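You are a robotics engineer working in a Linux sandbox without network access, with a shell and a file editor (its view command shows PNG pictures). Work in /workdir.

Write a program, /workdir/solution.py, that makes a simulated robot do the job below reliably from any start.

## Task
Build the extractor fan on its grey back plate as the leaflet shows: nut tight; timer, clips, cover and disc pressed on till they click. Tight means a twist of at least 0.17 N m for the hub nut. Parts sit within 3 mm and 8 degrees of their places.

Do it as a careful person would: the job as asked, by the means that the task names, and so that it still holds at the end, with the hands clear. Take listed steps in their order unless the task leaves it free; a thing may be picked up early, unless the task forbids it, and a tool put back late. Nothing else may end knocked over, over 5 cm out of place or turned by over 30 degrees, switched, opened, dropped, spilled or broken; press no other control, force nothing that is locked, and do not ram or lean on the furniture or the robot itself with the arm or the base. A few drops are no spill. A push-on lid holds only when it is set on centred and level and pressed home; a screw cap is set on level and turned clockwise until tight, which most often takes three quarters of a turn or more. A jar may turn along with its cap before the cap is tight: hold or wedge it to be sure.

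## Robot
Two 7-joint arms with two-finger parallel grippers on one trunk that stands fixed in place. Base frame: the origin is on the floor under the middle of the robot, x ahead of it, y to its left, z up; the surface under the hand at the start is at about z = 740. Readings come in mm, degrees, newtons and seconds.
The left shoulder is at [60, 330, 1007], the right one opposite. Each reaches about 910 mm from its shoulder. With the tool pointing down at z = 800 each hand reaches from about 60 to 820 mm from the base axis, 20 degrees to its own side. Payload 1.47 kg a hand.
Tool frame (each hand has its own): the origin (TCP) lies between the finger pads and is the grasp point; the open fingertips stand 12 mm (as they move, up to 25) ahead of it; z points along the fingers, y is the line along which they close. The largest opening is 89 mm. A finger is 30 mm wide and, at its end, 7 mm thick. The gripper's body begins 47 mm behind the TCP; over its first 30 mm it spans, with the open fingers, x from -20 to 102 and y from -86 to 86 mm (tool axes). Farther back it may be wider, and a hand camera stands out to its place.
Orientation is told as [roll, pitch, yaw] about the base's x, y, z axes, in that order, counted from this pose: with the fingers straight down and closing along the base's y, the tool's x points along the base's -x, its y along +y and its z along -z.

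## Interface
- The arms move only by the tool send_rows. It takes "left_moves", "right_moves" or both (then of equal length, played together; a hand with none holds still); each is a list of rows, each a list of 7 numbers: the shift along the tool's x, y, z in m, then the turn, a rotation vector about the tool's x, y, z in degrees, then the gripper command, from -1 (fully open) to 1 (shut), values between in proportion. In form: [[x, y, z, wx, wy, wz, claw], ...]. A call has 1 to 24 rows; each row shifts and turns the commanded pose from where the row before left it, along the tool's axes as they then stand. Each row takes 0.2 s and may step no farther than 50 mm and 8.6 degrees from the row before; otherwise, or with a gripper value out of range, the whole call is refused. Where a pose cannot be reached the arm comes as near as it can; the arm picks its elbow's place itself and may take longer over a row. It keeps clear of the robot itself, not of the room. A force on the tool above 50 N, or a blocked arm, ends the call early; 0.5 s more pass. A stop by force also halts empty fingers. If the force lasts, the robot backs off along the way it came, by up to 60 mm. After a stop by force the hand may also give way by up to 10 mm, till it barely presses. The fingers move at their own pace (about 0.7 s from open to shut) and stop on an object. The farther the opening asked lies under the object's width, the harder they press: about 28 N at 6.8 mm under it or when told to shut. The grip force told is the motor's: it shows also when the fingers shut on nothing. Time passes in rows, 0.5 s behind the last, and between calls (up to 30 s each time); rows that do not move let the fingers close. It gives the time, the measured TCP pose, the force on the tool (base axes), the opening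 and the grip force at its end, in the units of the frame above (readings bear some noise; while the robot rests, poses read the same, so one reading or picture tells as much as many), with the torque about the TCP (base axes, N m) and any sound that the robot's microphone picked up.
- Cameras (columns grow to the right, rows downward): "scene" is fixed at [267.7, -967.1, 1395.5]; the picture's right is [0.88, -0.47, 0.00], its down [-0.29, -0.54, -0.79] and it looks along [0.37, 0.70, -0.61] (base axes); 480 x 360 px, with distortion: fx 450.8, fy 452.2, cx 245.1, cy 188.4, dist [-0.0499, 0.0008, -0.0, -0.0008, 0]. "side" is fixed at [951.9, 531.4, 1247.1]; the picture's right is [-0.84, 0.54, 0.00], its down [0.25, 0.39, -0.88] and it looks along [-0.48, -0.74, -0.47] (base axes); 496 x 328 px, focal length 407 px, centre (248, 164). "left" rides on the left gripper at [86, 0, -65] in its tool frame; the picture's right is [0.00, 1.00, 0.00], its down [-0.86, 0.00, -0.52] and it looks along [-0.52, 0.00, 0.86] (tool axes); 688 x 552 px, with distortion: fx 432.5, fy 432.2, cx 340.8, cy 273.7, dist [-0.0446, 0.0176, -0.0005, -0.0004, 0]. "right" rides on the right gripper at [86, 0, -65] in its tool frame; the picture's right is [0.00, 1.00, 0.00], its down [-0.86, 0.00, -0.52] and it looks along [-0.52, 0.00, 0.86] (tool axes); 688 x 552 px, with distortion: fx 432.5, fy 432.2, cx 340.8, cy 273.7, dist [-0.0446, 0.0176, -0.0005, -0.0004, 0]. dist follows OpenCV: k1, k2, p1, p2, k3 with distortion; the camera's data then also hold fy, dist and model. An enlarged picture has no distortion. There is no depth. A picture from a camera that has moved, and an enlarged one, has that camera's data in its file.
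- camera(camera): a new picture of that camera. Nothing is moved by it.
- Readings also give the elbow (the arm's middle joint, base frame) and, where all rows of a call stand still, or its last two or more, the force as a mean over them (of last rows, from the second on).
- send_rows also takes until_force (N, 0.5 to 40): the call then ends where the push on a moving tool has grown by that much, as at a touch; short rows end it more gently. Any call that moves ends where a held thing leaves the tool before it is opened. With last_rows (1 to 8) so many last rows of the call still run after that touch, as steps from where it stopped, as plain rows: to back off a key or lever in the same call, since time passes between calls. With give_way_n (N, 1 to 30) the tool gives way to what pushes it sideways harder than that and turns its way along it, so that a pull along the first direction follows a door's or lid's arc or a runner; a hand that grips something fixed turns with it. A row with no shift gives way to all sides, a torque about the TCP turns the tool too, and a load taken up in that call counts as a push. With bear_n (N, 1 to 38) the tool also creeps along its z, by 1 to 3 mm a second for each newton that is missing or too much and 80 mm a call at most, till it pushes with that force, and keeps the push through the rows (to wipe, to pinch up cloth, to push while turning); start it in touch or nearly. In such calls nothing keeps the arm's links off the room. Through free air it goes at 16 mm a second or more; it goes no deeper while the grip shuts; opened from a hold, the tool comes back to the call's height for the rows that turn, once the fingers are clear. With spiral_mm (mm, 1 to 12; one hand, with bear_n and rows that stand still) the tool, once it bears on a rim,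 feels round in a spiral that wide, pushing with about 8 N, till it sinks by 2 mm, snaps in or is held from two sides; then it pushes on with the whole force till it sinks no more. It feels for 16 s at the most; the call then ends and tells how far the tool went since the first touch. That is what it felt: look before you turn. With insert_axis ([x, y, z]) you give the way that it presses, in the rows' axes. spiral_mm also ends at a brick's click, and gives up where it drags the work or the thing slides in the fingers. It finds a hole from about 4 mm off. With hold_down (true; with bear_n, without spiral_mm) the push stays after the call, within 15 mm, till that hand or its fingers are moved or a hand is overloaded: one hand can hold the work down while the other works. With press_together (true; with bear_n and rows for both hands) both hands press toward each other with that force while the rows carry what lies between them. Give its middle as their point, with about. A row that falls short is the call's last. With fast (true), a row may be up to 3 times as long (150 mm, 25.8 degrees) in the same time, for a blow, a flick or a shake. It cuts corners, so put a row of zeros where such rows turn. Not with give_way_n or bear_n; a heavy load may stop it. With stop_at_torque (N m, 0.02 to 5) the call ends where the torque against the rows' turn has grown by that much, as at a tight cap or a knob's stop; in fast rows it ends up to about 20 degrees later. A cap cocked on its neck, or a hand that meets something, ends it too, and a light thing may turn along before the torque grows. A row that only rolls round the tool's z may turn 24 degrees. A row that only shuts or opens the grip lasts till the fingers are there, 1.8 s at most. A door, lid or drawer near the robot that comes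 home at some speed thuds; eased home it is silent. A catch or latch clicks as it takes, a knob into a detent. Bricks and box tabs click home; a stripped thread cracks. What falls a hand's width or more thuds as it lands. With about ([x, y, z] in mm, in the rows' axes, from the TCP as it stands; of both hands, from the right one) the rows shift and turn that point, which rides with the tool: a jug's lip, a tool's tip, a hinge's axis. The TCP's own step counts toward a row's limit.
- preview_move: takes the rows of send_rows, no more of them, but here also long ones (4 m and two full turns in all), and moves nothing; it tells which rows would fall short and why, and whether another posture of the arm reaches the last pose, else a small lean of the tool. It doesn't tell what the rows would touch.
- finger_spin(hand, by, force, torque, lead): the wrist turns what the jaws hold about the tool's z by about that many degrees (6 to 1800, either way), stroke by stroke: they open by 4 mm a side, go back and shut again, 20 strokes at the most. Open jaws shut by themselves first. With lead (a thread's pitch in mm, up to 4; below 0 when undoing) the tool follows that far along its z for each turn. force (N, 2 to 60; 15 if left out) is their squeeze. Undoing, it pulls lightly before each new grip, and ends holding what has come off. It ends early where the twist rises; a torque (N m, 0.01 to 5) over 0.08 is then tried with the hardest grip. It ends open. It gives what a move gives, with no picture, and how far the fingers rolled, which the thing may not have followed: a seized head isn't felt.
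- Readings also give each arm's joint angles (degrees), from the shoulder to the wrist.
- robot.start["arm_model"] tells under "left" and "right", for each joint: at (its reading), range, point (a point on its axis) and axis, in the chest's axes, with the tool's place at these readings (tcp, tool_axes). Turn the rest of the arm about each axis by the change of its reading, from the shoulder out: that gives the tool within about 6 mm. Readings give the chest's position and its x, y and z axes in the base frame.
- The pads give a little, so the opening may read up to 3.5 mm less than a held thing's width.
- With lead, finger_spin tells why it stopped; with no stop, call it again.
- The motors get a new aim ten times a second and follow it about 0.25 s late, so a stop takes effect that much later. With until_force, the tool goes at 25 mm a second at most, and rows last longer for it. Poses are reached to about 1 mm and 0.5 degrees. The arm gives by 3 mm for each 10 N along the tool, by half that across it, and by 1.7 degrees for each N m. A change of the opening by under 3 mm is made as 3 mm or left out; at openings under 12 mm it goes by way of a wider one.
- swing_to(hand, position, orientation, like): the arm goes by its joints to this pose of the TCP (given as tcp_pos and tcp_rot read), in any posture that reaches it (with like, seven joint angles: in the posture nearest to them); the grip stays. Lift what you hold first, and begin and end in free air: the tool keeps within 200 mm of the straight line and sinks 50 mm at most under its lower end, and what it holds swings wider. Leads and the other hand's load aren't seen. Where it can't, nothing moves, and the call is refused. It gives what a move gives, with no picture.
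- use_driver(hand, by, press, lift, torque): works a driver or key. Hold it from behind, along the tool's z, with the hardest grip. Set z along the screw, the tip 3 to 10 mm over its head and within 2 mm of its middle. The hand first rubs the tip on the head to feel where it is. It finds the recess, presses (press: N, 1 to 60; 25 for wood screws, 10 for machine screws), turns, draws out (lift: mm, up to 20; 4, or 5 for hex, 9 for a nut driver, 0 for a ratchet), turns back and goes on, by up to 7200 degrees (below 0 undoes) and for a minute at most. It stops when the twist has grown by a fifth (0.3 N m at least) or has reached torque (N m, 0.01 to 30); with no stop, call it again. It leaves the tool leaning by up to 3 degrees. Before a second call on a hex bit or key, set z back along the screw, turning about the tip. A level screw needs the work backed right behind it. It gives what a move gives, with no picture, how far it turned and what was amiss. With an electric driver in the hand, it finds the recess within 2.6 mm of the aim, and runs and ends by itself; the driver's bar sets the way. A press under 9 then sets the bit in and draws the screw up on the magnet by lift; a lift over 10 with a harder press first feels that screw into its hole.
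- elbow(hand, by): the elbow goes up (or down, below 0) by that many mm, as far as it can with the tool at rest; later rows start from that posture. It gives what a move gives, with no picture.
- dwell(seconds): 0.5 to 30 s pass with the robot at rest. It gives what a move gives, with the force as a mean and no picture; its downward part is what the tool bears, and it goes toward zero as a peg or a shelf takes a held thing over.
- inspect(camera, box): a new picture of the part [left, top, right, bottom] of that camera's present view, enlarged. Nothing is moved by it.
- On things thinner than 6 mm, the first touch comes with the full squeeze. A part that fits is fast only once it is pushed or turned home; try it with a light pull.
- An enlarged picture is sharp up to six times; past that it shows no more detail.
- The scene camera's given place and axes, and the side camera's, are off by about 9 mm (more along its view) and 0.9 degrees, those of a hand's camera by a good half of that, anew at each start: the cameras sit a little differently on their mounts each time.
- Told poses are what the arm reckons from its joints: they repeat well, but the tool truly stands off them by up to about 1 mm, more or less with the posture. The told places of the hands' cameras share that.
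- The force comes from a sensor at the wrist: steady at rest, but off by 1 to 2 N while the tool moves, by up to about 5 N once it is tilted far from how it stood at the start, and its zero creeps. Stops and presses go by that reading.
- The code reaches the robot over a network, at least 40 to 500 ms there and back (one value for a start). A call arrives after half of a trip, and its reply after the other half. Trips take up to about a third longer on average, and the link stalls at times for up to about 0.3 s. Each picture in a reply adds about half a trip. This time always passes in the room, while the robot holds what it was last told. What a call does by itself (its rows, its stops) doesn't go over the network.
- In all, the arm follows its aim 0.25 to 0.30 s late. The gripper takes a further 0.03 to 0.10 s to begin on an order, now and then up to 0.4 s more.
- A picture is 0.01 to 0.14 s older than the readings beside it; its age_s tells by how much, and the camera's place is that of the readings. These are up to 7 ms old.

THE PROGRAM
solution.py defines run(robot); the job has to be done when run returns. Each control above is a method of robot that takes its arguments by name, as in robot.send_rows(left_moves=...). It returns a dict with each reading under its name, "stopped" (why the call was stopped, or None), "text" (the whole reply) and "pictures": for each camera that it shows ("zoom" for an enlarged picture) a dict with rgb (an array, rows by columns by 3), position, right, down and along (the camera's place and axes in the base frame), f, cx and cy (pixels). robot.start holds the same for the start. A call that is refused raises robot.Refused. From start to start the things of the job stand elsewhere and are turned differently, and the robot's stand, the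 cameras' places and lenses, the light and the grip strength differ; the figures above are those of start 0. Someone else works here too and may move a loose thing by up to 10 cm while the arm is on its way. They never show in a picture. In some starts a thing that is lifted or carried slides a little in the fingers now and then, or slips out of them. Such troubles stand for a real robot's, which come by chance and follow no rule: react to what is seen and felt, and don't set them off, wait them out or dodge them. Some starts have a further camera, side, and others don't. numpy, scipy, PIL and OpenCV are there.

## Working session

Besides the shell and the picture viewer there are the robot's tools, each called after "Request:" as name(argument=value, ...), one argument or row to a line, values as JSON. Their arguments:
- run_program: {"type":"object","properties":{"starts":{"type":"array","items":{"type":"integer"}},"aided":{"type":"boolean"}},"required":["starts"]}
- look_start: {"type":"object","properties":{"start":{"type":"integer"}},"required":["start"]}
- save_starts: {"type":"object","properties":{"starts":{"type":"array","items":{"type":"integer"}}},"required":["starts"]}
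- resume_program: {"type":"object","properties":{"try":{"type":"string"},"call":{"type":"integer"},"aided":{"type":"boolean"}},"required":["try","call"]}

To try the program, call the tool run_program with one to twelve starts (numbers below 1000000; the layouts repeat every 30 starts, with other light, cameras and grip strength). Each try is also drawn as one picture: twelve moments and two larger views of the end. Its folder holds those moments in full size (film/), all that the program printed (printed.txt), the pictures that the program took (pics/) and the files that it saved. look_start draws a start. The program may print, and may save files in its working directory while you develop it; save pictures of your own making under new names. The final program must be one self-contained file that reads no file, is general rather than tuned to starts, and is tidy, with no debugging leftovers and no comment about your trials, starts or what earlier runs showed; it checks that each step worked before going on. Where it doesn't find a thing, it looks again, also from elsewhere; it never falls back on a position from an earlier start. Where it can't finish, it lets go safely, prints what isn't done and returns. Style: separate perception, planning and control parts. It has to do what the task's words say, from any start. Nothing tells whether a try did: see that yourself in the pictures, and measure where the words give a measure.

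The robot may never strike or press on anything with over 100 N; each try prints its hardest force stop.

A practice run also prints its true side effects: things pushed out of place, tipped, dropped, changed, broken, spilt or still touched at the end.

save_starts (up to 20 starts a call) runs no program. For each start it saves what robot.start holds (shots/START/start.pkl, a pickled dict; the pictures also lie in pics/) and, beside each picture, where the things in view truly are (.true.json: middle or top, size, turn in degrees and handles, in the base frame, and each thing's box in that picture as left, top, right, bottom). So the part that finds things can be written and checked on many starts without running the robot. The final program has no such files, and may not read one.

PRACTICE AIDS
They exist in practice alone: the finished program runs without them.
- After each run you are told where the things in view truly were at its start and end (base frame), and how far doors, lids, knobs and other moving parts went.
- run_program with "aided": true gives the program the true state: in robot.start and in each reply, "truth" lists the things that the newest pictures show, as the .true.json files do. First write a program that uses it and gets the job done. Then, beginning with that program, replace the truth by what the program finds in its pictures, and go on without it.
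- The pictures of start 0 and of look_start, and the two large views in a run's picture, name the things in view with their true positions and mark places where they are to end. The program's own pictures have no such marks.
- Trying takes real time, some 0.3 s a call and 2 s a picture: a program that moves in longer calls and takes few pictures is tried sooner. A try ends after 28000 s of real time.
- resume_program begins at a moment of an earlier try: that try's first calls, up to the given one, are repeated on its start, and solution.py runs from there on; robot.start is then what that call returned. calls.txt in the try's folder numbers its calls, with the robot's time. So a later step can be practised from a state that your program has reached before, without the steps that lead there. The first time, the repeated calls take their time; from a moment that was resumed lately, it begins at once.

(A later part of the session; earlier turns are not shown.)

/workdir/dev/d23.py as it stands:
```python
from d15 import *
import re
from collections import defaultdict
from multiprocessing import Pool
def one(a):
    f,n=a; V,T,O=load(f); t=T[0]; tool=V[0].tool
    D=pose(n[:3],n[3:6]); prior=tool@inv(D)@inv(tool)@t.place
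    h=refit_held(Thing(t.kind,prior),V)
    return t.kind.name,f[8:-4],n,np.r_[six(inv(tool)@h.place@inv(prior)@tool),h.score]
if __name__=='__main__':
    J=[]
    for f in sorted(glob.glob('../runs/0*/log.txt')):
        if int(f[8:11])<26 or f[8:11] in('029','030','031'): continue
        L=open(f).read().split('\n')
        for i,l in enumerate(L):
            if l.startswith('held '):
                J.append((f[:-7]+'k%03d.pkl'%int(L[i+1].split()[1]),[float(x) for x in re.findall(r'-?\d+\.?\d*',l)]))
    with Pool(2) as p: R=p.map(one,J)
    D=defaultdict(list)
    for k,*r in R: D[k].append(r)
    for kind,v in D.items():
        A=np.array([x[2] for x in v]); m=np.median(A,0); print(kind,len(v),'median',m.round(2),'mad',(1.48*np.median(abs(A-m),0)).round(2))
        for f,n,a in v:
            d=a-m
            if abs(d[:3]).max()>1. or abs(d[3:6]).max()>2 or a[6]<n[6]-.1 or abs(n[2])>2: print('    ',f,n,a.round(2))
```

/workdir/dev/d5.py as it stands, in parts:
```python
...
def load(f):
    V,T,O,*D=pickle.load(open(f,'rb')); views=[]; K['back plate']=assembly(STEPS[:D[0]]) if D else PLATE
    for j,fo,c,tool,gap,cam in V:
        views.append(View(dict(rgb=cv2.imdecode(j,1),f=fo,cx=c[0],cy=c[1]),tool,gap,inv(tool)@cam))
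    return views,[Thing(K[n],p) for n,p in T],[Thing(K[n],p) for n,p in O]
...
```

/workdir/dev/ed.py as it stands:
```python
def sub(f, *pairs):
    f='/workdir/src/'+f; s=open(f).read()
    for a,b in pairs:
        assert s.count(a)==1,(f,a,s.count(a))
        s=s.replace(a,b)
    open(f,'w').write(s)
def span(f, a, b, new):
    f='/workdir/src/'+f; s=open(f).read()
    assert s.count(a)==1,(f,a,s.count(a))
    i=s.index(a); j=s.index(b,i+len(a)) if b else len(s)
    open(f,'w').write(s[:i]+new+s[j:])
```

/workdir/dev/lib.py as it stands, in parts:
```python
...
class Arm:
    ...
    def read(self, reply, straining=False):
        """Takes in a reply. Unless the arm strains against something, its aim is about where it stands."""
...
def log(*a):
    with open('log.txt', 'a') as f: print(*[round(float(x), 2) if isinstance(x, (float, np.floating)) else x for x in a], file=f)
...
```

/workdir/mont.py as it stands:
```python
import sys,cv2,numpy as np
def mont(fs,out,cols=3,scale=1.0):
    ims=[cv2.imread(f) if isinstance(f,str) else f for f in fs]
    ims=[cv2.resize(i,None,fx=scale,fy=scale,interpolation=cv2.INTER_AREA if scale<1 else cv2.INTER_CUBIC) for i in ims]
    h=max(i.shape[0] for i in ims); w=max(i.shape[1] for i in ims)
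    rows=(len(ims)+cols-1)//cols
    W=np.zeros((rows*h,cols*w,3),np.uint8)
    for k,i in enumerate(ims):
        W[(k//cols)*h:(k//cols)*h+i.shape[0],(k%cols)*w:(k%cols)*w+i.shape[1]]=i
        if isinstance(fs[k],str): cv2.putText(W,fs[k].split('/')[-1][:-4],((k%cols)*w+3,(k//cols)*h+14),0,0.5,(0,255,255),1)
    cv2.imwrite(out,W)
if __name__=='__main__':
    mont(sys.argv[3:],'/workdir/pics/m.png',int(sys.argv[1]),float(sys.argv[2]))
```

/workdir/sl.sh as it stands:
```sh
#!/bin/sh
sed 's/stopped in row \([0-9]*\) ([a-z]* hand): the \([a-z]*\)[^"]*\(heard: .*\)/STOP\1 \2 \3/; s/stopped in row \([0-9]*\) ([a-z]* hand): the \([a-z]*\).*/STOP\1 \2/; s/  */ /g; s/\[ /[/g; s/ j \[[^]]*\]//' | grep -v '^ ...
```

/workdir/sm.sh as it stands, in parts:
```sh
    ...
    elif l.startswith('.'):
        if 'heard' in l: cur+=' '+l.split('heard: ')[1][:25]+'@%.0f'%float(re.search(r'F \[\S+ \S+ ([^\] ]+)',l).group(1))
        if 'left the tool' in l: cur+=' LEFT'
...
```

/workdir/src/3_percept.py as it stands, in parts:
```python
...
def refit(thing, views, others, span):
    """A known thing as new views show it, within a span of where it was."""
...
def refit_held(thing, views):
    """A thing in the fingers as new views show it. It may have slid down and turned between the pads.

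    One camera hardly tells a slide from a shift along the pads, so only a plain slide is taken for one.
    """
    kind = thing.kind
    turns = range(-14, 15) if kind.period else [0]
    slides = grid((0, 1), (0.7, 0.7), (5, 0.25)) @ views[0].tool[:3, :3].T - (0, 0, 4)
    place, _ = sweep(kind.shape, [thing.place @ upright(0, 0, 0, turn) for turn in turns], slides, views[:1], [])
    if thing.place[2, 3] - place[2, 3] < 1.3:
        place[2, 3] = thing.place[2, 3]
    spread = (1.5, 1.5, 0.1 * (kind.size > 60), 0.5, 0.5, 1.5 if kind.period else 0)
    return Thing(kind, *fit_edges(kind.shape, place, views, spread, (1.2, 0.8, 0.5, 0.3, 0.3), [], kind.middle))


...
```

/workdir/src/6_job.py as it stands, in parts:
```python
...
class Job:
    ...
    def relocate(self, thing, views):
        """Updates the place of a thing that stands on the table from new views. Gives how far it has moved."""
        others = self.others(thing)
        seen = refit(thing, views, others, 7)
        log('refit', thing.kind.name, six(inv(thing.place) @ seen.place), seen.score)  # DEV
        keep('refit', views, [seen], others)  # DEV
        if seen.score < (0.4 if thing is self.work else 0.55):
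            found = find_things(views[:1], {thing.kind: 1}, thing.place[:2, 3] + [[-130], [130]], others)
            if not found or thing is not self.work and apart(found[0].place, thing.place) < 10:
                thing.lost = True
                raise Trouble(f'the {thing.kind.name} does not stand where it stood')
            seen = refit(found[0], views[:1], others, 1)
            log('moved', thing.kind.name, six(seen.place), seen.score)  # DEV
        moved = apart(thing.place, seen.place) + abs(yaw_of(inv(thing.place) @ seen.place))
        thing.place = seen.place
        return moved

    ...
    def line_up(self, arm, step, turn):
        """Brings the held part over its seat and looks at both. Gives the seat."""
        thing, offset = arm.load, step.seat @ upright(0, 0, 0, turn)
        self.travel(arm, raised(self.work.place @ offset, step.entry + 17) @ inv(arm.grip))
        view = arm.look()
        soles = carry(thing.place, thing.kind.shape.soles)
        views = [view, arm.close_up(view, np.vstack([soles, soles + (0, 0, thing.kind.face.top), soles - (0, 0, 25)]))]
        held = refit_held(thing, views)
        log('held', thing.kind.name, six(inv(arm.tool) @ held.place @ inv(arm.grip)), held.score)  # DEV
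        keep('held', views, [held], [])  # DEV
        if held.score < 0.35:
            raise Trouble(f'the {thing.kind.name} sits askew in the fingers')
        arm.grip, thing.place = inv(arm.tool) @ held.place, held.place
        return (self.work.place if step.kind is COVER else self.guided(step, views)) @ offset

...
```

View /workdir/pics/m.png

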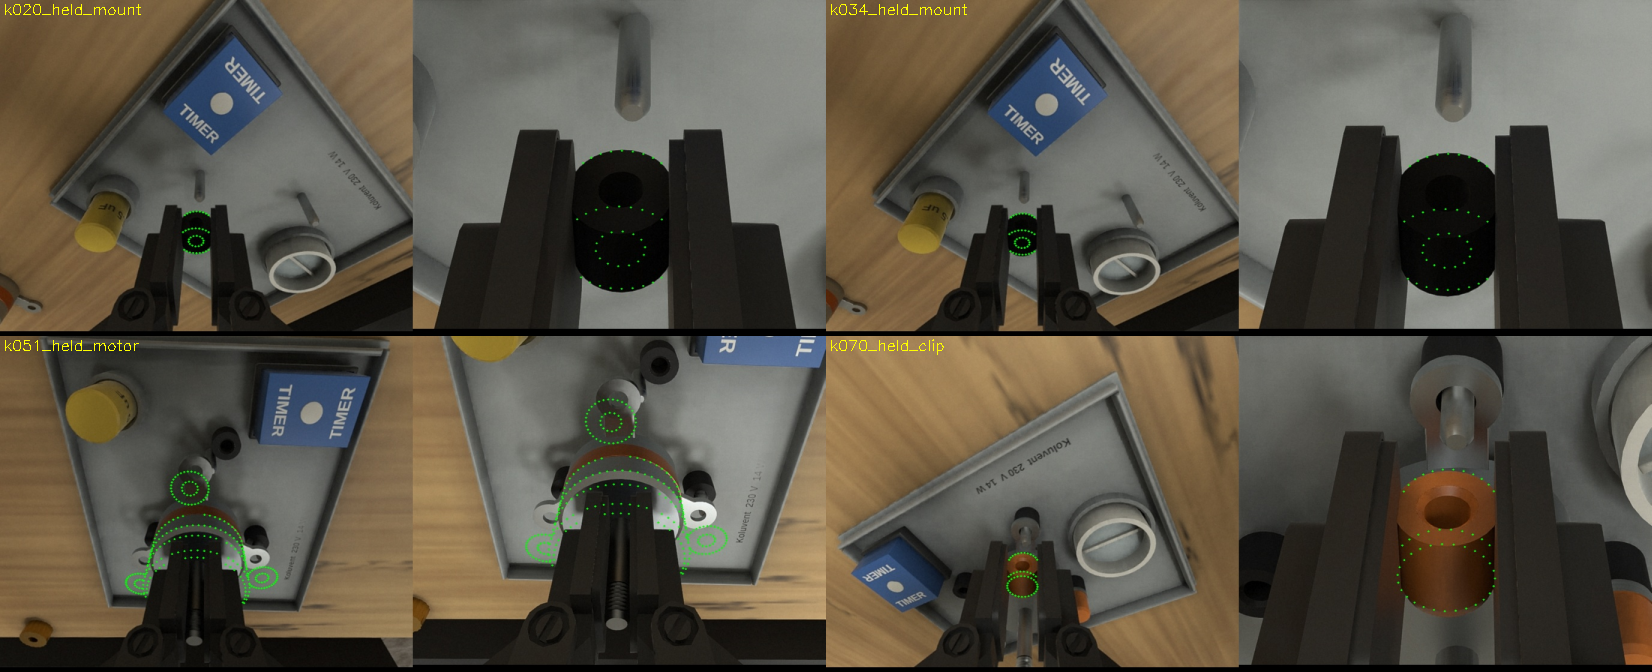

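```bash
cd /workdir; cat > /tmp/e.py <<'E'
import sys; sys.path.insert(0,'dev')
from ed import *
sub('3_percept.py',("0.1 * (kind.size > 60), 0.5","0.8 if kind.size > 14 else 0, 0.5"),
("One camera hardly tells a slide from a shift along the pads, so only a plain slide is taken for one.",
 "One camera hardly tells a small thing's slide from a shift along the pads, so only a plain slide counts."))
E
python3 /tmp/e.py; ./build.sh; cd dev; cat > d24.py <<'E'
from d23 import *
def two(f):
    V,T,O=load(f); t=T[0]; s=refit(t,V,O,2); return t.kind.name,f[8:11]+f[17:-4],s.score
if __name__=='__main__':
    J=[];J2=[]
    for f in sorted(glob.glob('../runs/0*/log.txt')):
        if int(f[8:11])<26 or f[8:11] in('029','030','031'): continue
        L=open(f).read().split('\n')
        for i,l in enumerate(L):
            if l.startswith('held '): J.append((f[:-7]+'k%03d.pkl'%int(L[i+1].split()[1]),[float(x) for x in re.findall(r'-?\d+\.?\d*',l)]))
            if l.startswith('refit ') and 'plate' not in l and float(l.split()[-1])>.3: J2.append(f[:-7]+'k%03d.pkl'%int(L[i+1].split()[1]))
    with Pool(2) as p: R=p.map(one,J); R2=p.map(two,J2)
    for title,R in (('held',[(k,f[:3]+f[9:],a[6]) for k,f,n,a in R]),('pick',R2)):
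        print(title)
        for kind in dict.fromkeys(r[0] for r in R):
            v=sorted((round(float(s),2),f) for k,f,s in R if k==kind); print(' ',kind,len(v),'med',v[len(v)//2][0],' '.join('%s:%.2f'%(f,s) for s,f in v[:9]))
E
time python3 d24.py
```

```text
held
  capacitor 25 med 0.79 04215/k003:0.66 0287/k003:0.70 0417/k003:0.70 04519/k003:0.71 04521/k003:0.72 04522/k003:0.73 0268/k005:0.76 0289/k003:0.76 0407/k013:0.77
  timer 26 med 0.73 04215/k008:0.67 0365/k010:0.69 0412/k009:0.69 0282/k009:0.70 0285/k008:0.70 0262/k009:0.71 0287/k008:0.71 0365/k008:0.71 0407/k021:0.71
  shutter 23 med 0.7 04215/k013:0.65 0282/k014:0.67 0365/k015:0.67 04521/k013:0.67 0264/k013:0.68 0268/k015:0.68 0285/k013:0.68 04214/k013:0.69 0287/k013:0.70
  mount 87 med 0.68 0285/k034:0.44 0285/k020:0.46 0285/k031:0.47 0285/k029:0.48 0285/k022:0.49 0285/k024:0.49 0285/k027:0.49 0264/k018:0.53 02811/k024:0.57
  motor 19 med 0.76 0285/k051:0.27 02811/k034:0.73 0268/k035:0.74 0289/k035:0.74 0285/k053:0.75 04215/k033:0.75 04522/k035:0.75 0282/k034:0.76 03613/k036:0.76
  clip 67 med 0.66 0285/k098:0.49 0285/k084:0.51 0285/k091:0.51 0285/k070:0.52 0285/k077:0.53 0285/k093:0.57 0285/k102:0.57 0285/k074:0.58 0285/k072:0.59
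  impeller 16 med 0.89 04521/k091:0.80 02811/k055:0.82 04215/k060:0.83 0282/k055:0.88 03613/k057:0.88 0365/k055:0.88 04519/k054:0.88 0268/k056:0.89 0289/k055:0.89
  nut 15 med 0.79 04521/k097:0.72 0365/k060:0.76 02811/k060:0.77 0289/k060:0.78 03613/k062:0.78 0264/k060:0.79 0282/k060:0.79 04214/k067:0.79 04519/k060:0.79
  cover 18 med 0.73 04521/k103:0.64 03613/k068:0.67 04414/k009:0.68 04522/k067:0.69 0268/k067:0.70 02811/k066:0.70 0289/k066:0.71 04516/k068:0.71 04517/k069:0.72
  disc 15 med 0.83 04521/k114:0.75 02811/k070:0.78 0287/k068:0.79 0264/k070:0.81 0282/k070:0.81 04517/k073:0.82 03613/k072:0.83 04414/k016:0.83 04519/k070:0.83
pick
  capacitor 36 med 0.73 0268/k002:0.66 02811/k002:0.67 0268/k004:0.68 04215/k002:0.69 04521/k002:0.69 04214/k002:0.70 0347/k001:0.71 0357/k001:0.71 0382/k002:0.71
  timer 35 med 0.84 0262/k007:0.81 0282/k007:0.81 04516/k007:0.81 02811/k007:0.82 02813/k007:0.82 0412/k007:0.82 0264/k007:0.83 0268/k009:0.83 0282/k008:0.83
  shutter 32 med 0.82 04215/k012:0.74 02811/k013:0.77 04521/k012:0.77 02610/k014:0.80 02813/k013:0.80 0282/k013:0.80 0347/k003:0.80 0402/k022:0.80 0402/k025:0.80
  mount 83 med 0.89 0285/k019:0.43 0285/k033:0.43 0285/k026:0.44 04521/k053:0.79 04521/k063:0.79 0402/k035:0.81 0412/k043:0.81 04521/k029:0.82 0412/k033:0.83
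  motor 23 med 0.77 02811/k033:0.68 0268/k034:0.70 04215/k032:0.72 04521/k068:0.72 04519/k032:0.74 04522/k034:0.75 02610/k038:0.76 0412/k048:0.76 04214/k032:0.76
  clip 66 med 0.74 0285/k069:0.32 0285/k097:0.37 0285/k083:0.38 0285/k090:0.42 0285/k076:0.43 02811/k048:0.67 02811/k049:0.68 04521/k078:0.69 04521/k083:0.69
  impeller 29 med 0.88 04521/k090:0.82 02610/k058:0.83 04215/k052:0.83 02811/k054:0.84 04215/k056:0.84 04215/k059:0.84 0268/k055:0.85 0282/k054:0.86 0365/k054:0.86
  nut 23 med 0.76 04516/k060:0.69 04521/k096:0.71 03613/k061:0.74 0264/k059:0.75 02811/k059:0.75 0282/k059:0.75 04215/k064:0.75 04521/k095:0.75 0289/k059:0.76
  cover 20 med 0.75 04521/k102:0.56 0289/k065:0.68 03613/k067:0.68 04516/k067:0.69 0268/k066:0.70 04517/k068:0.70 04522/k066:0.70 02811/k065:0.71 0365/k065:0.74
  disc 20 med 0.77 04522/k070:0.73 0264/k069:0.75 0282/k069:0.75 04521/k106:0.76 04521/k113:0.76 0268/k070:0.77 0287/k067:0.77 0347/k008:0.77 0357/k007:0.77
real	0m34.887s
user	1m0.432s
sys	0m5.401s
```

```bash
cd /workdir; cat > /tmp/e.py <<'E'
import sys; sys.path.insert(0,'dev')
from ed import *
sub('6_job.py',("(0.4 if thing is self.work else 0.55)","(0.4 if thing.kind.size > 60 else 0.55)"),("held.score < 0.35","held.score < 0.42"))
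E
python3 /tmp/e.py; ./build.sh; ./build.sh solution.py; sed -i "s/l.split('heard: ')\[1\]\[:25\]/l.split('heard: ')[1].split()[0]/" sm.sh
```

```text
(no output)
```

Request:
run_program(
  starts=[20,23,24,25,26,29],
)

```text
start 20: the program ran to its end; ended at 1235 s after 621 calls; force stops 0; side effects: none; picture: runs/046_start20/film.png
truly, at the start (base frame, mm): fan back plate middle [526.0, -165.0, 755.0], turned -13.0 degrees; motor mount middle [377.0, 116.0, 745.0], turned 18.0 degrees; motor mount middle [329.0, 244.0, 745.0], turned 45.0 degrees; fan motor middle [573.0, 98.0, 773.0], turned 18.0 degrees; impeller middle [676.0, 248.0, 753.0], turned 162.0 degrees; draught shutter middle [484.0, 287.0, 750.0], turned 103.0 degrees; capacitor middle [341.0, 187.0, 760.0], turned -45.0 degrees; push clip middle [268.0, -15.0, 747.0], turned 138.0 degrees; push clip middle [392.0, 401.0, 747.0], turned -150.0 degrees; push clip middle [411.0, 14.0, 747.0], turned 63.0 degrees; hub nut middle [321.0, 73.0, 746.0], turned 72.0 degrees; timer module middle [339.0, -58.0, 752.0], turned 23.0 degrees; grille cover middle [397.0, -393.0, 791.0], turned -2.0 degrees; trim disc middle [329.0, -250.0, 749.0], turned -96.0 degrees; leaflet middle [780.0, -168.0, 873.0], turned -96.0 degrees
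truly, at the end (base frame, mm): fan back plate middle [514.0, -168.0, 755.0], turned -15.0 degrees; motor mount middle [553.0, -178.0, 749.0], turned 48.0 degrees; fan motor middle [524.0, -171.0, 788.0], turned -16.0 degrees; impeller middle [514.0, -167.0, 796.0], turned 116.0 degrees; draught shutter middle [455.0, -152.0, 754.0], turned -16.0 degrees; capacitor middle [592.0, -136.0, 764.0], turned -77.0 degrees; push clip middle [504.0, -129.0, 766.0], turned 13.0 degrees; push clip middle [553.0, -178.0, 766.0], turned -11.0 degrees; hub nut middle [514.0, -168.0, 816.0], turned 93.0 degrees; timer module middle [570.0, -229.0, 757.0], turned -15.0 degrees; grille cover middle [514.0, -168.0, 795.0], turned -15.0 degrees; trim disc middle [514.0, -168.0, 840.0], turned -66.0 degrees

start 23: the program ran to its end; ended at 733 s after 467 calls; force stops 1, the hardest at 50 N; side effects: none; picture: runs/046_start23/film.png
truly, at the start (base frame, mm): fan back plate middle [463.0, -269.0, 755.0], turned 99.0 degrees; motor mount middle [426.0, -119.0, 745.0], turned -28.0 degrees; motor mount middle [496.0, 81.0, 745.0], turned 58.0 degrees; motor mount middle [442.0, -46.0, 745.0], turned 30.0 degrees; fan motor middle [593.0, -83.0, 773.0], turned 89.0 degrees; impeller middle [606.0, 44.0, 753.0], turned -23.0 degrees; draught shutter middle [406.0, 14.0, 750.0], turned -97.0 degrees; capacitor middle [543.0, 175.0, 760.0], turned -10.0 degrees; push clip middle [434.0, 105.0, 747.0], turned 77.0 degrees; push clip middle [371.0, -70.0, 747.0], turned -179.0 degrees; push clip middle [614.0, -277.0, 747.0], turned -101.0 degrees; hub nut middle [614.0, 169.0, 746.0], turned -12.0 degrees; timer module middle [370.0, 131.0, 752.0],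 turned -1.0 degrees; grille cover middle [644.0, -542.0, 791.0], turned -11.0 degrees; trim disc middle [388.0, -593.0, 749.0], turned -25.0 degrees
truly, at the end (base frame, mm): fan back plate middle [461.0, -268.0, 755.0], turned 98.0 degrees; motor mount middle [456.0, -229.0, 749.0], turned -50.0 degrees; fan motor middle [471.0, -272.0, 788.0], turned -23.0 degrees; impeller middle [462.0, -269.0, 796.0], turned -62.0 degrees; draught shutter middle [470.0, -330.0, 754.0], turned 98.0 degrees; capacitor middle [402.0, -208.0, 764.0], turned -48.0 degrees; push clip middle [430.0, -293.0, 766.0], turned 177.0 degrees; push clip middle [456.0, -229.0, 766.0], turned -4.0 degrees; hub nut middle [461.0, -268.0, 816.0], turned -73.0 degrees; timer module middle [496.0, -193.0, 756.0], turned -81.0 degrees; grille cover middle [461.0, -268.0, 795.0], turned -82.0 degrees; trim disc middle [461.0, -268.0, 840.0], turned 28.0 degrees

start 24: the program ran to its end; ended at 1114 s after 582 calls; force stops 0; side effects: none; picture: runs/046_start24/film.png
truly, at the start (base frame, mm): fan back plate middle [370.0, -275.0, 755.0], turned 107.0 degrees; motor mount middle [527.0, -207.0, 745.0], turned -114.0 degrees; motor mount middle [585.0, -374.0, 745.0], turned -42.0 degrees; motor mount middle [533.0, -172.0, 745.0], turned -173.0 degrees; fan motor middle [518.0, -54.0, 773.0], turned 151.0 degrees; impeller middle [593.0, 132.0, 753.0], turned -106.0 degrees; draught shutter middle [314.0, 102.0, 750.0], turned 54.0 degrees; capacitor middle [393.0, 251.0, 760.0], turned -166.0 degrees; push clip middle [475.0, 30.0, 747.0], turned -70.0 degrees; push clip middle [348.0, -3.0, 747.0], turned 162.0 degrees; push clip middle [618.0, -279.0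, 747.0], turned -112.0 degrees; hub nut middle [572.0, -298.0, 746.0], turned 1.0 degrees; timer module middle [366.0, -103.0, 752.0], turned 14.0 degrees; grille cover middle [548.0, -534.0, 791.0], turned -86.0 degrees; trim disc middle [358.0, -535.0, 749.0], turned 170.0 degrees
truly, at the end (base frame, mm): fan back plate middle [358.0, -278.0, 755.0], turned 106.0 degrees; motor mount middle [347.0, -239.0, 749.0], turned -142.0 degrees; motor mount middle [330.0, -306.0, 749.0], turned 113.0 degrees; fan motor middle [351.0, -285.0, 788.0], turned -135.0 degrees; impeller middle [357.0, -278.0, 796.0], turned -135.0 degrees; draught shutter middle [376.0, -338.0, 754.0], turned -74.0 degrees; capacitor middle [291.0, -226.0, 764.0], turned -120.0 degrees; push clip middle [397.0, -287.0, 766.0], turned -129.0 degrees; push clip middle [330.0, -306.0, 766.0], turned 70.0 degrees; push clip middle [347.0, -239.0, 766.0], turned -51.0 degrees; hub nut middle [358.0, -278.0, 816.0], turned 11.0 degrees; timer module middle [382.0, -198.0, 756.0], turned -73.0 degrees; grille cover middle [358.0, -278.0, 795.0], turned -74.0 degrees; trim disc middle [358.0, -278.0, 840.0], turned -129.0 degrees

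start 25: the program ran to its end; ended at 662 s after 431 calls; force stops 0; side effects: none; picture: runs/046_start25/film.png
truly, at the start (base frame, mm): fan back plate middle [524.0, -317.0, 755.0], turned 35.0 degrees; motor mount middle [567.0, -105.0, 745.0], turned 86.0 degrees; motor mount middle [310.0, 83.0, 745.0], turned -97.0 degrees; motor mount middle [332.0, -174.0, 745.0], turned 165.0 degrees; fan motor middle [424.0, -114.0, 773.0], turned 54.0 degrees; impeller middle [495.0, 63.0, 753.0], turned -73.0 degrees; draught shutter middle [320.0, -283.0, 750.0], turned -79.0 degrees; capacitor middle [286.0, -100.0, 760.0], turned 179.0 degrees; push clip middle [636.0, -96.0, 747.0], turned -5.0 degrees; push clip middle [399.0, 165.0, 747.0], turned 171.0 degrees; push clip middle [290.0, -180.0, 747.0], turned -85.0 degrees; hub nut middle [280.0, -39.0, 746.0], turned 93.0 degrees; timer module middle [317.0, 19.0, 752.0], turned 118.0 degrees; grille cover middle [531.0, -656.0, 791.0], turned -148.0 degrees; trim disc middle [287.0, -370.0, 749.0], turned -92.0 degrees; leaflet middle [803.0, -175.0, 873.0], turned -93.0 degrees
truly, at the end (base frame, mm): fan back plate middle [520.0, -317.0, 755.0], turned 34.0 degrees; fan motor middle [529.0, -311.0, 788.0], turned 33.0 degrees; impeller middle [520.0, -317.0, 796.0], turned -115.0 degrees; draught shutter middle [470.0, -351.0, 754.0], turned -146.0 degrees; capacitor middle [549.0, -237.0, 764.0], turned 152.0 degrees; push clip middle [523.0, -357.0, 766.0], turned 24.0 degrees; hub nut middle [520.0, -317.0, 816.0], turned 31.0 degrees; timer module middle [604.0, -315.0, 756.0], turned 33.0 degrees; grille cover middle [520.0, -317.0, 795.0], turned -146.0 degrees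; trim disc middle [520.0, -317.0, 840.0], turned -73.0 degrees

start 26: the program ran to its end; ended at 854 s after 513 calls; force stops 0; side effects: none; picture: runs/046_start26/film.png
truly, at the start (base frame, mm): fan back plate middle [454.0, -172.0, 755.0], turned -91.0 degrees; motor mount middle [576.0, -231.0, 745.0], turned -9.0 degrees; motor mount middle [575.0, -57.0, 745.0], turned -152.0 degrees; motor mount middle [500.0, -20.0, 745.0], turned -6.0 degrees; fan motor middle [592.0, 70.0, 773.0], turned 163.0 degrees; impeller middle [434.0, 106.0, 753.0], turned -101.0 degrees; draught shutter middle [282.0, -282.0, 750.0], turned 170.0 degrees; capacitor middle [457.0, 249.0, 760.0], turned 117.0 degrees; push clip middle [438.0, 22.0, 747.0], turned 79.0 degrees; push clip middle [280.0, -82.0, 747.0], turned 25.0 degrees; push clip middle [640.0, -116.0, 747.0], turned -13.0 degrees; hub nut middle [409.0, -34.0, 746.0], turned 14.0 degrees; timer module middle [346.0, -10.0, 752.0], turned -9.0 degrees; grille cover middle [553.0, -616.0, 791.0], turned -41.0 degrees; trim disc middle [349.0, -388.0, 749.0], turned 20.0 degrees; leaflet middle [786.0, -169.0, 873.0], turned -94.0 degrees
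truly, at the end (base frame, mm): fan back plate middle [445.0, -176.0, 755.0], turned -91.0 degrees; motor mount middle [410.0, -155.0, 749.0], turned -132.0 degrees; motor mount middle [480.0, -157.0, 749.0], turned 125.0 degrees; motor mount middle [443.0, -216.0, 749.0], turned -23.0 degrees; fan motor middle [444.0, -186.0, 788.0], turned -92.0 degrees; impeller middle [444.0, -176.0, 796.0], turned -134.0 degrees; draught shutter middle [446.0, -114.0, 754.0], turned -91.0 degrees; capacitor middle [494.0, -245.0, 764.0], turned 54.0 degrees; push clip middle [480.0, -157.0, 766.0], turned 33.0 degrees; push clip middle [410.0, -155.0, 766.0], turned -51.0 degrees; push clip middle [444.0, -216.0, 766.0], turned 16.0 degrees; hub nut middle [445.0, -176.0, 816.0], turned -37.0 degrees; timer module middle [398.0, -245.0, 756.0], turned -91.0 degrees; grille cover middle [445.0, -176.0, 795.0], turned 89.0 degrees; trim disc middle [445.0, -176.0, 840.0], turned 34.0 degrees

start 29: the program ran to its end; ended at 746 s after 469 calls; force stops 0; side effects: none; picture: runs/046_start29/film.png
truly, at the start (base frame, mm): fan back plate middle [603.0, -313.0, 755.0], turned -165.0 degrees; motor mount middle [568.0, 46.0, 745.0], turned -169.0 degrees; motor mount middle [672.0, -159.0, 745.0], turned 43.0 degrees; motor mount middle [515.0, -448.0, 745.0], turned 127.0 degrees; fan motor middle [518.0, -129.0, 773.0], turned 133.0 degrees; impeller middle [720.0, 21.0, 753.0], turned 67.0 degrees; draught shutter middle [400.0, -140.0, 750.0], turned 104.0 degrees; capacitor middle [540.0, 227.0, 760.0], turned 66.0 degrees; push clip middle [499.0, 16.0, 747.0], turned 77.0 degrees; push clip middle [411.0, 97.0, 747.0], turned 11.0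 degrees; push clip middle [368.0, 52.0, 747.0], turned -149.0 degrees; hub nut middle [435.0, -229.0, 746.0], turned 13.0 degrees; timer module middle [569.0, 120.0, 752.0], turned -112.0 degrees; grille cover middle [607.0, -610.0, 791.0], turned 24.0 degrees; trim disc middle [426.0, -456.0, 749.0], turned -86.0 degrees
truly, at the end (base frame, mm): fan back plate middle [586.0, -309.0, 755.0], turned -164.0 degrees; fan motor middle [588.0, -300.0, 788.0], turned 75.0 degrees; impeller middle [586.0, -309.0, 796.0], turned 36.0 degrees; draught shutter middle [646.0, -293.0, 754.0], turned 16.0 degrees; capacitor middle [534.0, -377.0, 764.0], turned 7.0 degrees; push clip middle [595.0, -271.0, 766.0], turned 42.0 degrees; push clip middle [615.0, -337.0, 766.0], turned 121.0 degrees; hub nut middle [586.0, -309.0, 816.0], turned -5.0 degrees; timer module middle [506.0, -286.0, 756.0], turned -164.0 degrees; grille cover middle [586.0, -309.0, 795.0], turned 17.0 degrees; trim disc middle [586.0, -309.0, 840.0], turned -70.0 degrees
```

```bash
cd /workdir; ./sm.sh 046 | fold -w 230
```

```text
## /workdir/runs/046_start20 
 cal0.99 cal0.98 | capac: d0.1 | timer: d4.9 snap@14 p0.7 | shutt: fetch-left-t0 d-0.5 | mount: d-0.1 | mount: fetch-left-t0 refit-moun0.09 !!the mount does not stand where it stood!! | mount: fetch-left-t0 d-0.2 | mount: fetch-le
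ft-t0 d0.3 | motor: d-0.0 | clip: d0.7 snap@24 p-1.7 | clip: !!the clip has slipped from the fingers!! | clip: d0.4 snap@15 p-1.3 | clip: fetch-left-t0 d0.8 snap@30 p-1.3 | impel: fetch-left-t0 d-0.1 | nut: LEFT !!the nut has slip
ped from the fingers!! | nut: d6.7 T0.23 turned2159.2 T0.27 | cover: d1.3 snap@26 p-0.4 | disc: d0.3 snap@25 p-1.9
## /workdir/runs/046_start23 
 cal0.99 cal0.97 | capac: d0.4 | timer: d6.5 d5.5 snap@0 STOP( in row 3 (right hand): the force on the tool passed its limit at 50 N (the read) p0.2 | shutt: held[-0.22, -0.08, -1.24, -0.11, 0.23, -4.11, 0.67] d-0.4 | mount: d0.9 
| mount: d-0.0 | mount: d0.8 | motor: d-0.1 seated0.52 | clip: d0.8 snap@24 p-1.6 | clip: d0.2 snap@26 p-1.5 | clip: d1.5 snap@13 p-1.3 | impel: d-0.4 | nut: fetch-left-t0 d7.1 T0.35 turned2158.23 T0.34 | cover: LEFT !!the cover h
as slipped from the fingers!! | cover: d1.7 snap@29 p-0.6 | disc: d0.9 snap@21 p-1.7
## /workdir/runs/046_start24 
 cal0.97 cal1.0 weak-clip0.39 | capac: fetch-left-t0 LEFT !!the capacitor has slipped from the fingers!! | capac: LEFT !!the capacitor has slipped from the fingers!! | capac: held[-0.16, 0.09, 2.75, 0.2, -0.8, 0.0, 0.78] d0.1 | ti
mer: LEFT !!the timer has slipped from the fingers!! | timer: d6.4 d6.5 d6.6 !!the timer does not go into its place!! | timer: d6.3 d4.4 snap@17 p0.0 | shutt: d0.0 | mount: d0.4 | mount: d24.0 d-0.0 refit-back0.46 | mount: refit-b
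ack0.46 d0.0 | motor: held[-0.42, -0.16, 0.25, 0.11, 0.38, -2.03, 0.76] d-0.0 | clip: d1.2 snap@20 p-1.1 | clip: !!the clip has slipped from the fingers!! | clip: refit-back0.46 d0.5 snap@15 p-1.5 | clip: d1.2 snap@20 p-1.4 | impe
l: d35.2 d-0.1 | nut: d7.8 T0.30 turned2158.96 T0.24 | cover: d1.7 snap@32 p-0.6 | disc: d9.4 d1.2 snap@25 p-2.6
## /workdir/runs/046_start25 
 cal0.99 cal0.99 | capac: d0.5 | timer: held[0.51, 0.06, 2.06, 0.23, -0.76, -0.13, 0.69] d6.7 d6.0 snap@24 p-0.5 | shutt: d-0.3 | mount: d0.8 | mount: d0.3 | mount: d0.2 | motor: d0.1 | clip: d1.0 snap@26 p-1.3 | clip: held[-1.39,
 0.05, -0.02, 0.02, -0.2, -0.0, 0.61] d8.8 d8.7 d-0.8 snap@24 p-1.1 | clip: d1.5 snap@26 p-0.9 | impel: d-0.5 | nut: d7.5 T0.34 turned2157.23 T0.36 | cover: d1.6 snap@27 p-0.4 | disc: d0.4 snap@20 p-1.9
## /workdir/runs/046_start26 
 cal0.99 cal0.99 | capac: d-0.4 | timer: LEFT !!the timer has slipped from the fingers!! | timer: d6.0 d5.8 snap@20 p-1.3 | shutt: d-0.1 | mount: !!the fingers missed the mount!! | mount: !!the fingers missed the mount!! | mount: 
refit-moun0.09 MOVED !!the mount has been moved!! | mount: d0.9 | mount: d0.2 | mount: d-0.1 | motor: d0.2 | clip: d0.8 snap@25 p-1.2 | clip: d1.4 snap@28 p-1.1 | clip: d0.9 snap@26 p-1.3 | impel: d36.6 d0.4 | nut: d8.3 T0.27 turn
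ed2158.26 T0.27 | cover: d1.3 snap@30 p-0.7 | disc: d0.8 snap@22 p-1.8
## /workdir/runs/046_start29 
 cal0.99 cal0.99 | capac: fetch-left-t0 d-0.4 | timer: d5.5 snap@18 p-0.3 | shutt: d0.0 | mount: held[-0.14, -0.75, -0.0, 0.07, -0.02, 0.0, 0.27] !!the mount sits askew in the fingers!! | mount: d0.4 | mount: d23.0 d14.9 d14.1 | m
ount: d0.0 | motor: held[-0.65, -0.43, 0.81, 0.18, 0.28, 5.23, 0.75] d0.2 | clip: d1.2 snap@26 p-1.6 | clip: d1.1 snap@28 p-1.2 | clip: refit-back0.46 d1.8 snap@18 p-1.0 | impel: fetch-right-t12 refit-impe0.09 MOVED !!the impeller
 has been moved!! | impel: d35.0 d-0.7 | nut: d7.6 T0.29 turned2159.5 T0.30 | cover: held[-0.62, 0.17, 0.43, 0.33, 0.3, 3.44, 0.74] d2.2 snap@31 p0.0 | disc: d0.7 snap@24 p-1.7
```

```bash
cd /workdir; cat > dev/plate.py <<'E'
import sys,re,glob
for f in sorted(glob.glob(f'/workdir/runs/{sys.argv[1]}*/log.txt')):
    out=''
    for l in open(f):
        n=[float(x) for x in re.findall(r'-?\d+\.?\d*',l)]
        if l.startswith('====='): cur=l.split()[1][:5]; last='in'
        if l.startswith('down'): last='after'
        if l.startswith('refit back') and (abs(n[0])>2 or abs(n[1])>2): out+=' %s-%s(%.0f,%.0f,%.1f)'%(last,cur,n[0],n[1],n[5])
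    print(f[14:-8],out)
E
python3 dev/plate.py 046; python3 dev/plate.py 045; ./rec.sh 046 | cut -c1-1400 | sed 's/ |[a-z]*@[0-9]*//g'
```

```text
046_start20  after-clip(-3,-1,-0.5) after-cover(-3,-2,0.2) after-disc(-2,-2,-0.1)
046_start23 
046_start24  in-capac(-1,2,-0.1) after-timer(-2,2,0.0) after-clip(1,2,0.9) after-clip(2,3,-1.0) after-cover(0,4,-0.2) after-disc(0,3,0.0)
046_start25  after-timer(-2,1,-0.2)
046_start26  after-cover(1,-3,0.3)
046_start29  after-timer(3,-1,0.3) after-clip(4,-3,-0.3) after-clip(2,-1,0.3) after-cover(4,-1,0.0) after-disc(3,-1,0.0)
045_start16  after-clip(-1,-2,-0.0)
045_start17 
045_start19 
045_start20 
045_start21  after-clip(2,4,-0.6)
045_start22  after-timer(2,1,0.2)
## /workdir/runs/046_start20 
 !!the mount does not stand where it stood!! g[(267,233,739,0.78),(267,234,739,0.79)] C[(267,233,740,L0,0.86)]k25 !!slip!! g[(460,-88,750,0.63),(460,-79,754,0.62)] C[(451,-82,750,L88,0.52),(460,-80,755,L86,0.44)]k50 R(left c11.0 w15 s6 lean31 pitch57) g[(367,-59,740,0.69),(368,-59,741,0.78)] C[(368,-60,740,L1,0.75),(368,-52,747,L95,0.3)]k52 !!slip!! g[(298,91,739,0.7),(298,91,738,0.58)] C[(297,91,740,L1,0.63),(298,92,753,L139,0.27)]k72 end@1234
## /workdir/runs/046_start23 
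 STOP( in row 3 (right hand): the force on the tool passed its limit at 50 N) !!slip!! g[(641,-538,739,0.69),(641,-538,739,0.8)] C[(641,-538,740,L0,0.78),(635,-525,804,L47,0.21)]k66 end@733
## /workdir/runs/046_start24 
 !!slip!! g[(368,205,751,0.73),(350,178,740,0.35)] C[(367,204,749,L88,0.71),(349,176,747,L25,0.34)]k4 R(left c1.9 w22 s12 lean6 pitch57) g[(432,142,740,0.65),(432,142,778,0.82)] C[(432,141,740,L1,0.58)]k6 !!slip!! g[(432,141,740,0.57)] C[(432,142,740,L1,0.61)]k9 !!slip!! g[(366,-128,740,0.89),(366,-127,739,0.91)] C[(367,-128,740,L3,0.77),(365,-135,776,L138,0.49)]k17 !!the timer does not go into its place!! !!slip!! g[(360,-46,740,0.6),(360,-46,742,0.74)] C[(359,-46,740,L2,0.61)]k58 end@1113
## /workdir/runs/046_start25 
 end@662
## /workdir/runs/046_start26 
 !!slip!! g[(406,-191,746,0.73),(398,-183,766,0.57)] C[(405,-192,745,L0,0.81),(397,-183,761,L111,0.47)]k9 R(left c1.1 w32 s12 lean0 pitch0) g[(329,0,740,0.86),(329,1,740,0.88)] C[(328,0,740,L1,0.85),(322,7,766,L141,0.36)]k11 !!the fingers missed the mount!! !!the fingers missed the mount!! !!the mount has been moved!! end@854
## /workdir/runs/046_start29 
 !!the mount sits askew in the fingers!! !!the impeller has been moved!! end@745
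```

```bash
cd /workdir; grep -n "fingers missed" -B11 runs/046_start26/log.txt | ./sl.sh 130 | head -26; python3 mont.py 2 0.6 $(ls runs/046_start29/k*held_mount.jpg | head -1) $(ls runs/046_start24/k*held_timer.jpg | head -1) $(ls runs/046_start26/k*refit_mount.jpg | head -2)
```

```text
211-grasp mount 1.99 [0. -0. 27.73 -178.46 -23.49 -0. ] 105
212- . 324.2 r [575.9 -230.4 822.5] [-0.2 -0.5 -164.9] F [-0.1 -0.1 -0.1] T 0.0 g 28.0 0.0
213- . 325.3 r [575.7 -230.3 822.5] [-0.2 -0.4 -164.9] F [-0.1 -0.1 0. ] T 0.0 g 28.0 0.0
214-refit mount [0.43 -0.6 0.4 0. 0. 0. ] 0.94
215-keep 22 refit
216- . 327.1 r [575.9 -231.7 794.2] [0. -0.1 -164.9] F [0.1 -0.2 0.1] T 0.01 g 28.0 0.1
217- . 328.9 r [576.2 -231.8 768. ] [0. -0.1 -164.9] F [0. -0.2 0.1] T 0.01 g 28.0 0.2
218-at grasp [-0.12 0.42 0.58 -0. -0.1 -0.1 ]
219- . 330.8 r [576.4 -231.7 768.2] [0. -0.1 -164.9] F [0. -0.2 0.1] T 0.01 g 16.4 0.2
220- . 332.0 r [576.4 -231.7 768.2] [0. -0.1 -164.9] F [0. -0.2 0. ] T 0.01 g 27.6 0.1
221- . 333.3 r [575.4 -231.3 823.9] [0.1 0.2 -165. ] F [-0.1 -0.1 0.1] T 0.0 g 27.6 0.1
222:TROUBLE the fingers missed the mount
--
225-grasp mount 1.98 [0. -0. 27.73 -178.46 -23.49 -0. ] 105
226- . 335.1 r [575.5 -231.1 823.8] [0. 0.2 -165. ] F [0. -0.2 0.1] T 0.0 g 27.6 0.0
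227- . 336.2 r [575.5 -231.1 823.8] [0. 0.2 -165. ] F [-0.1 -0.2 0.1] T 0.0 g 27.6 0.0
228-refit mount [-0.13 -0.33 0.29 0. 0. 0. ] 0.93
229-keep 23 refit
230- . 337.9 r [576.4 -232. 795. ] [0. 0. -165.] F [0. -0.2 0.2] T 0.01 g 27.6 0.1
231- . 339.8 r [576.5 -232.2 768.6] [0. 0. -165.] F [-0.1 -0.3 0.2] T 0.01 g 27.6 0.0
232-at grasp [0.28 0.6 0.27 0. 0. -0. ]
233- . 341.1 r [576.5 -232.3 768.6] [0. 0. -164.9] F [0. -0.3 0.1] T 0.01 g 12.4 0.1
234- . 342.3 r [576.5 -232.3 768.6] [0. 0. -164.9] F [0. -0.2 0.1] T 0.01 g 27.6 0.0
235- . 343.6 r [575.8 -231.7 823.3] [0. 0. -164.9] F [0.1 -0.2 0.4] T 0.0 g 27.6 0.0
236:TROUBLE the fingers missed the mount
```

View /workdir/pics/m.png

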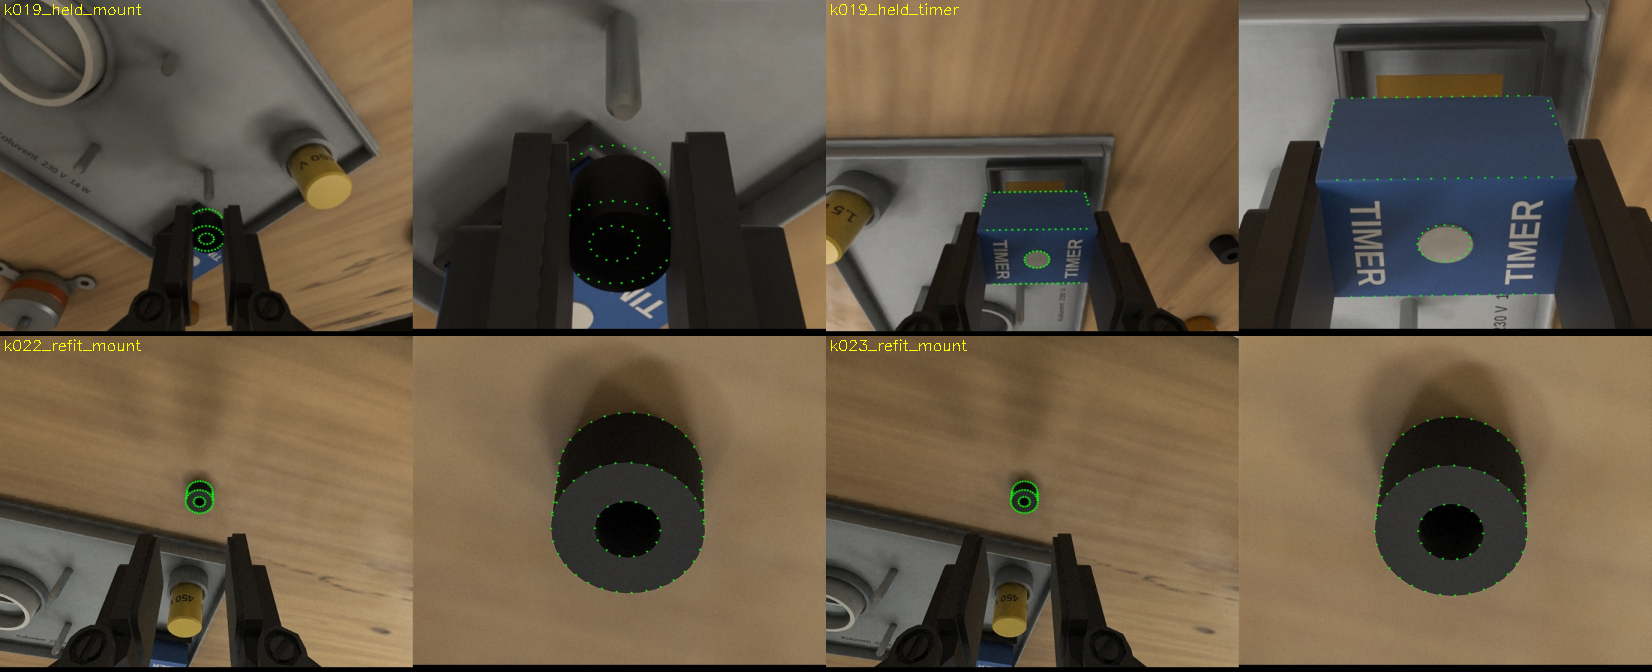

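```bash
cd /workdir; ls; wc -l src/*.py; cat build.sh
```

```text
build.sh
dev
drops.sh
mont.py
pics
rdrop.sh
rec.sh
resume.sh
runs
shots
show.sh
sl.sh
sm.sh
solution.py
src
src_024
src_035
src_044
start0
tr.py
   229 src/1_geometry.py
   212 src/2_shapes.py
   562 src/3_percept.py
   324 src/4_plan.py
   186 src/5_control.py
   429 src/6_job.py
    59 src/9_dev.py
  2001 total
#!/bin/sh
cd /workdir; cat src/[0-9]*.py > ${1:-dev/lib.py}
```

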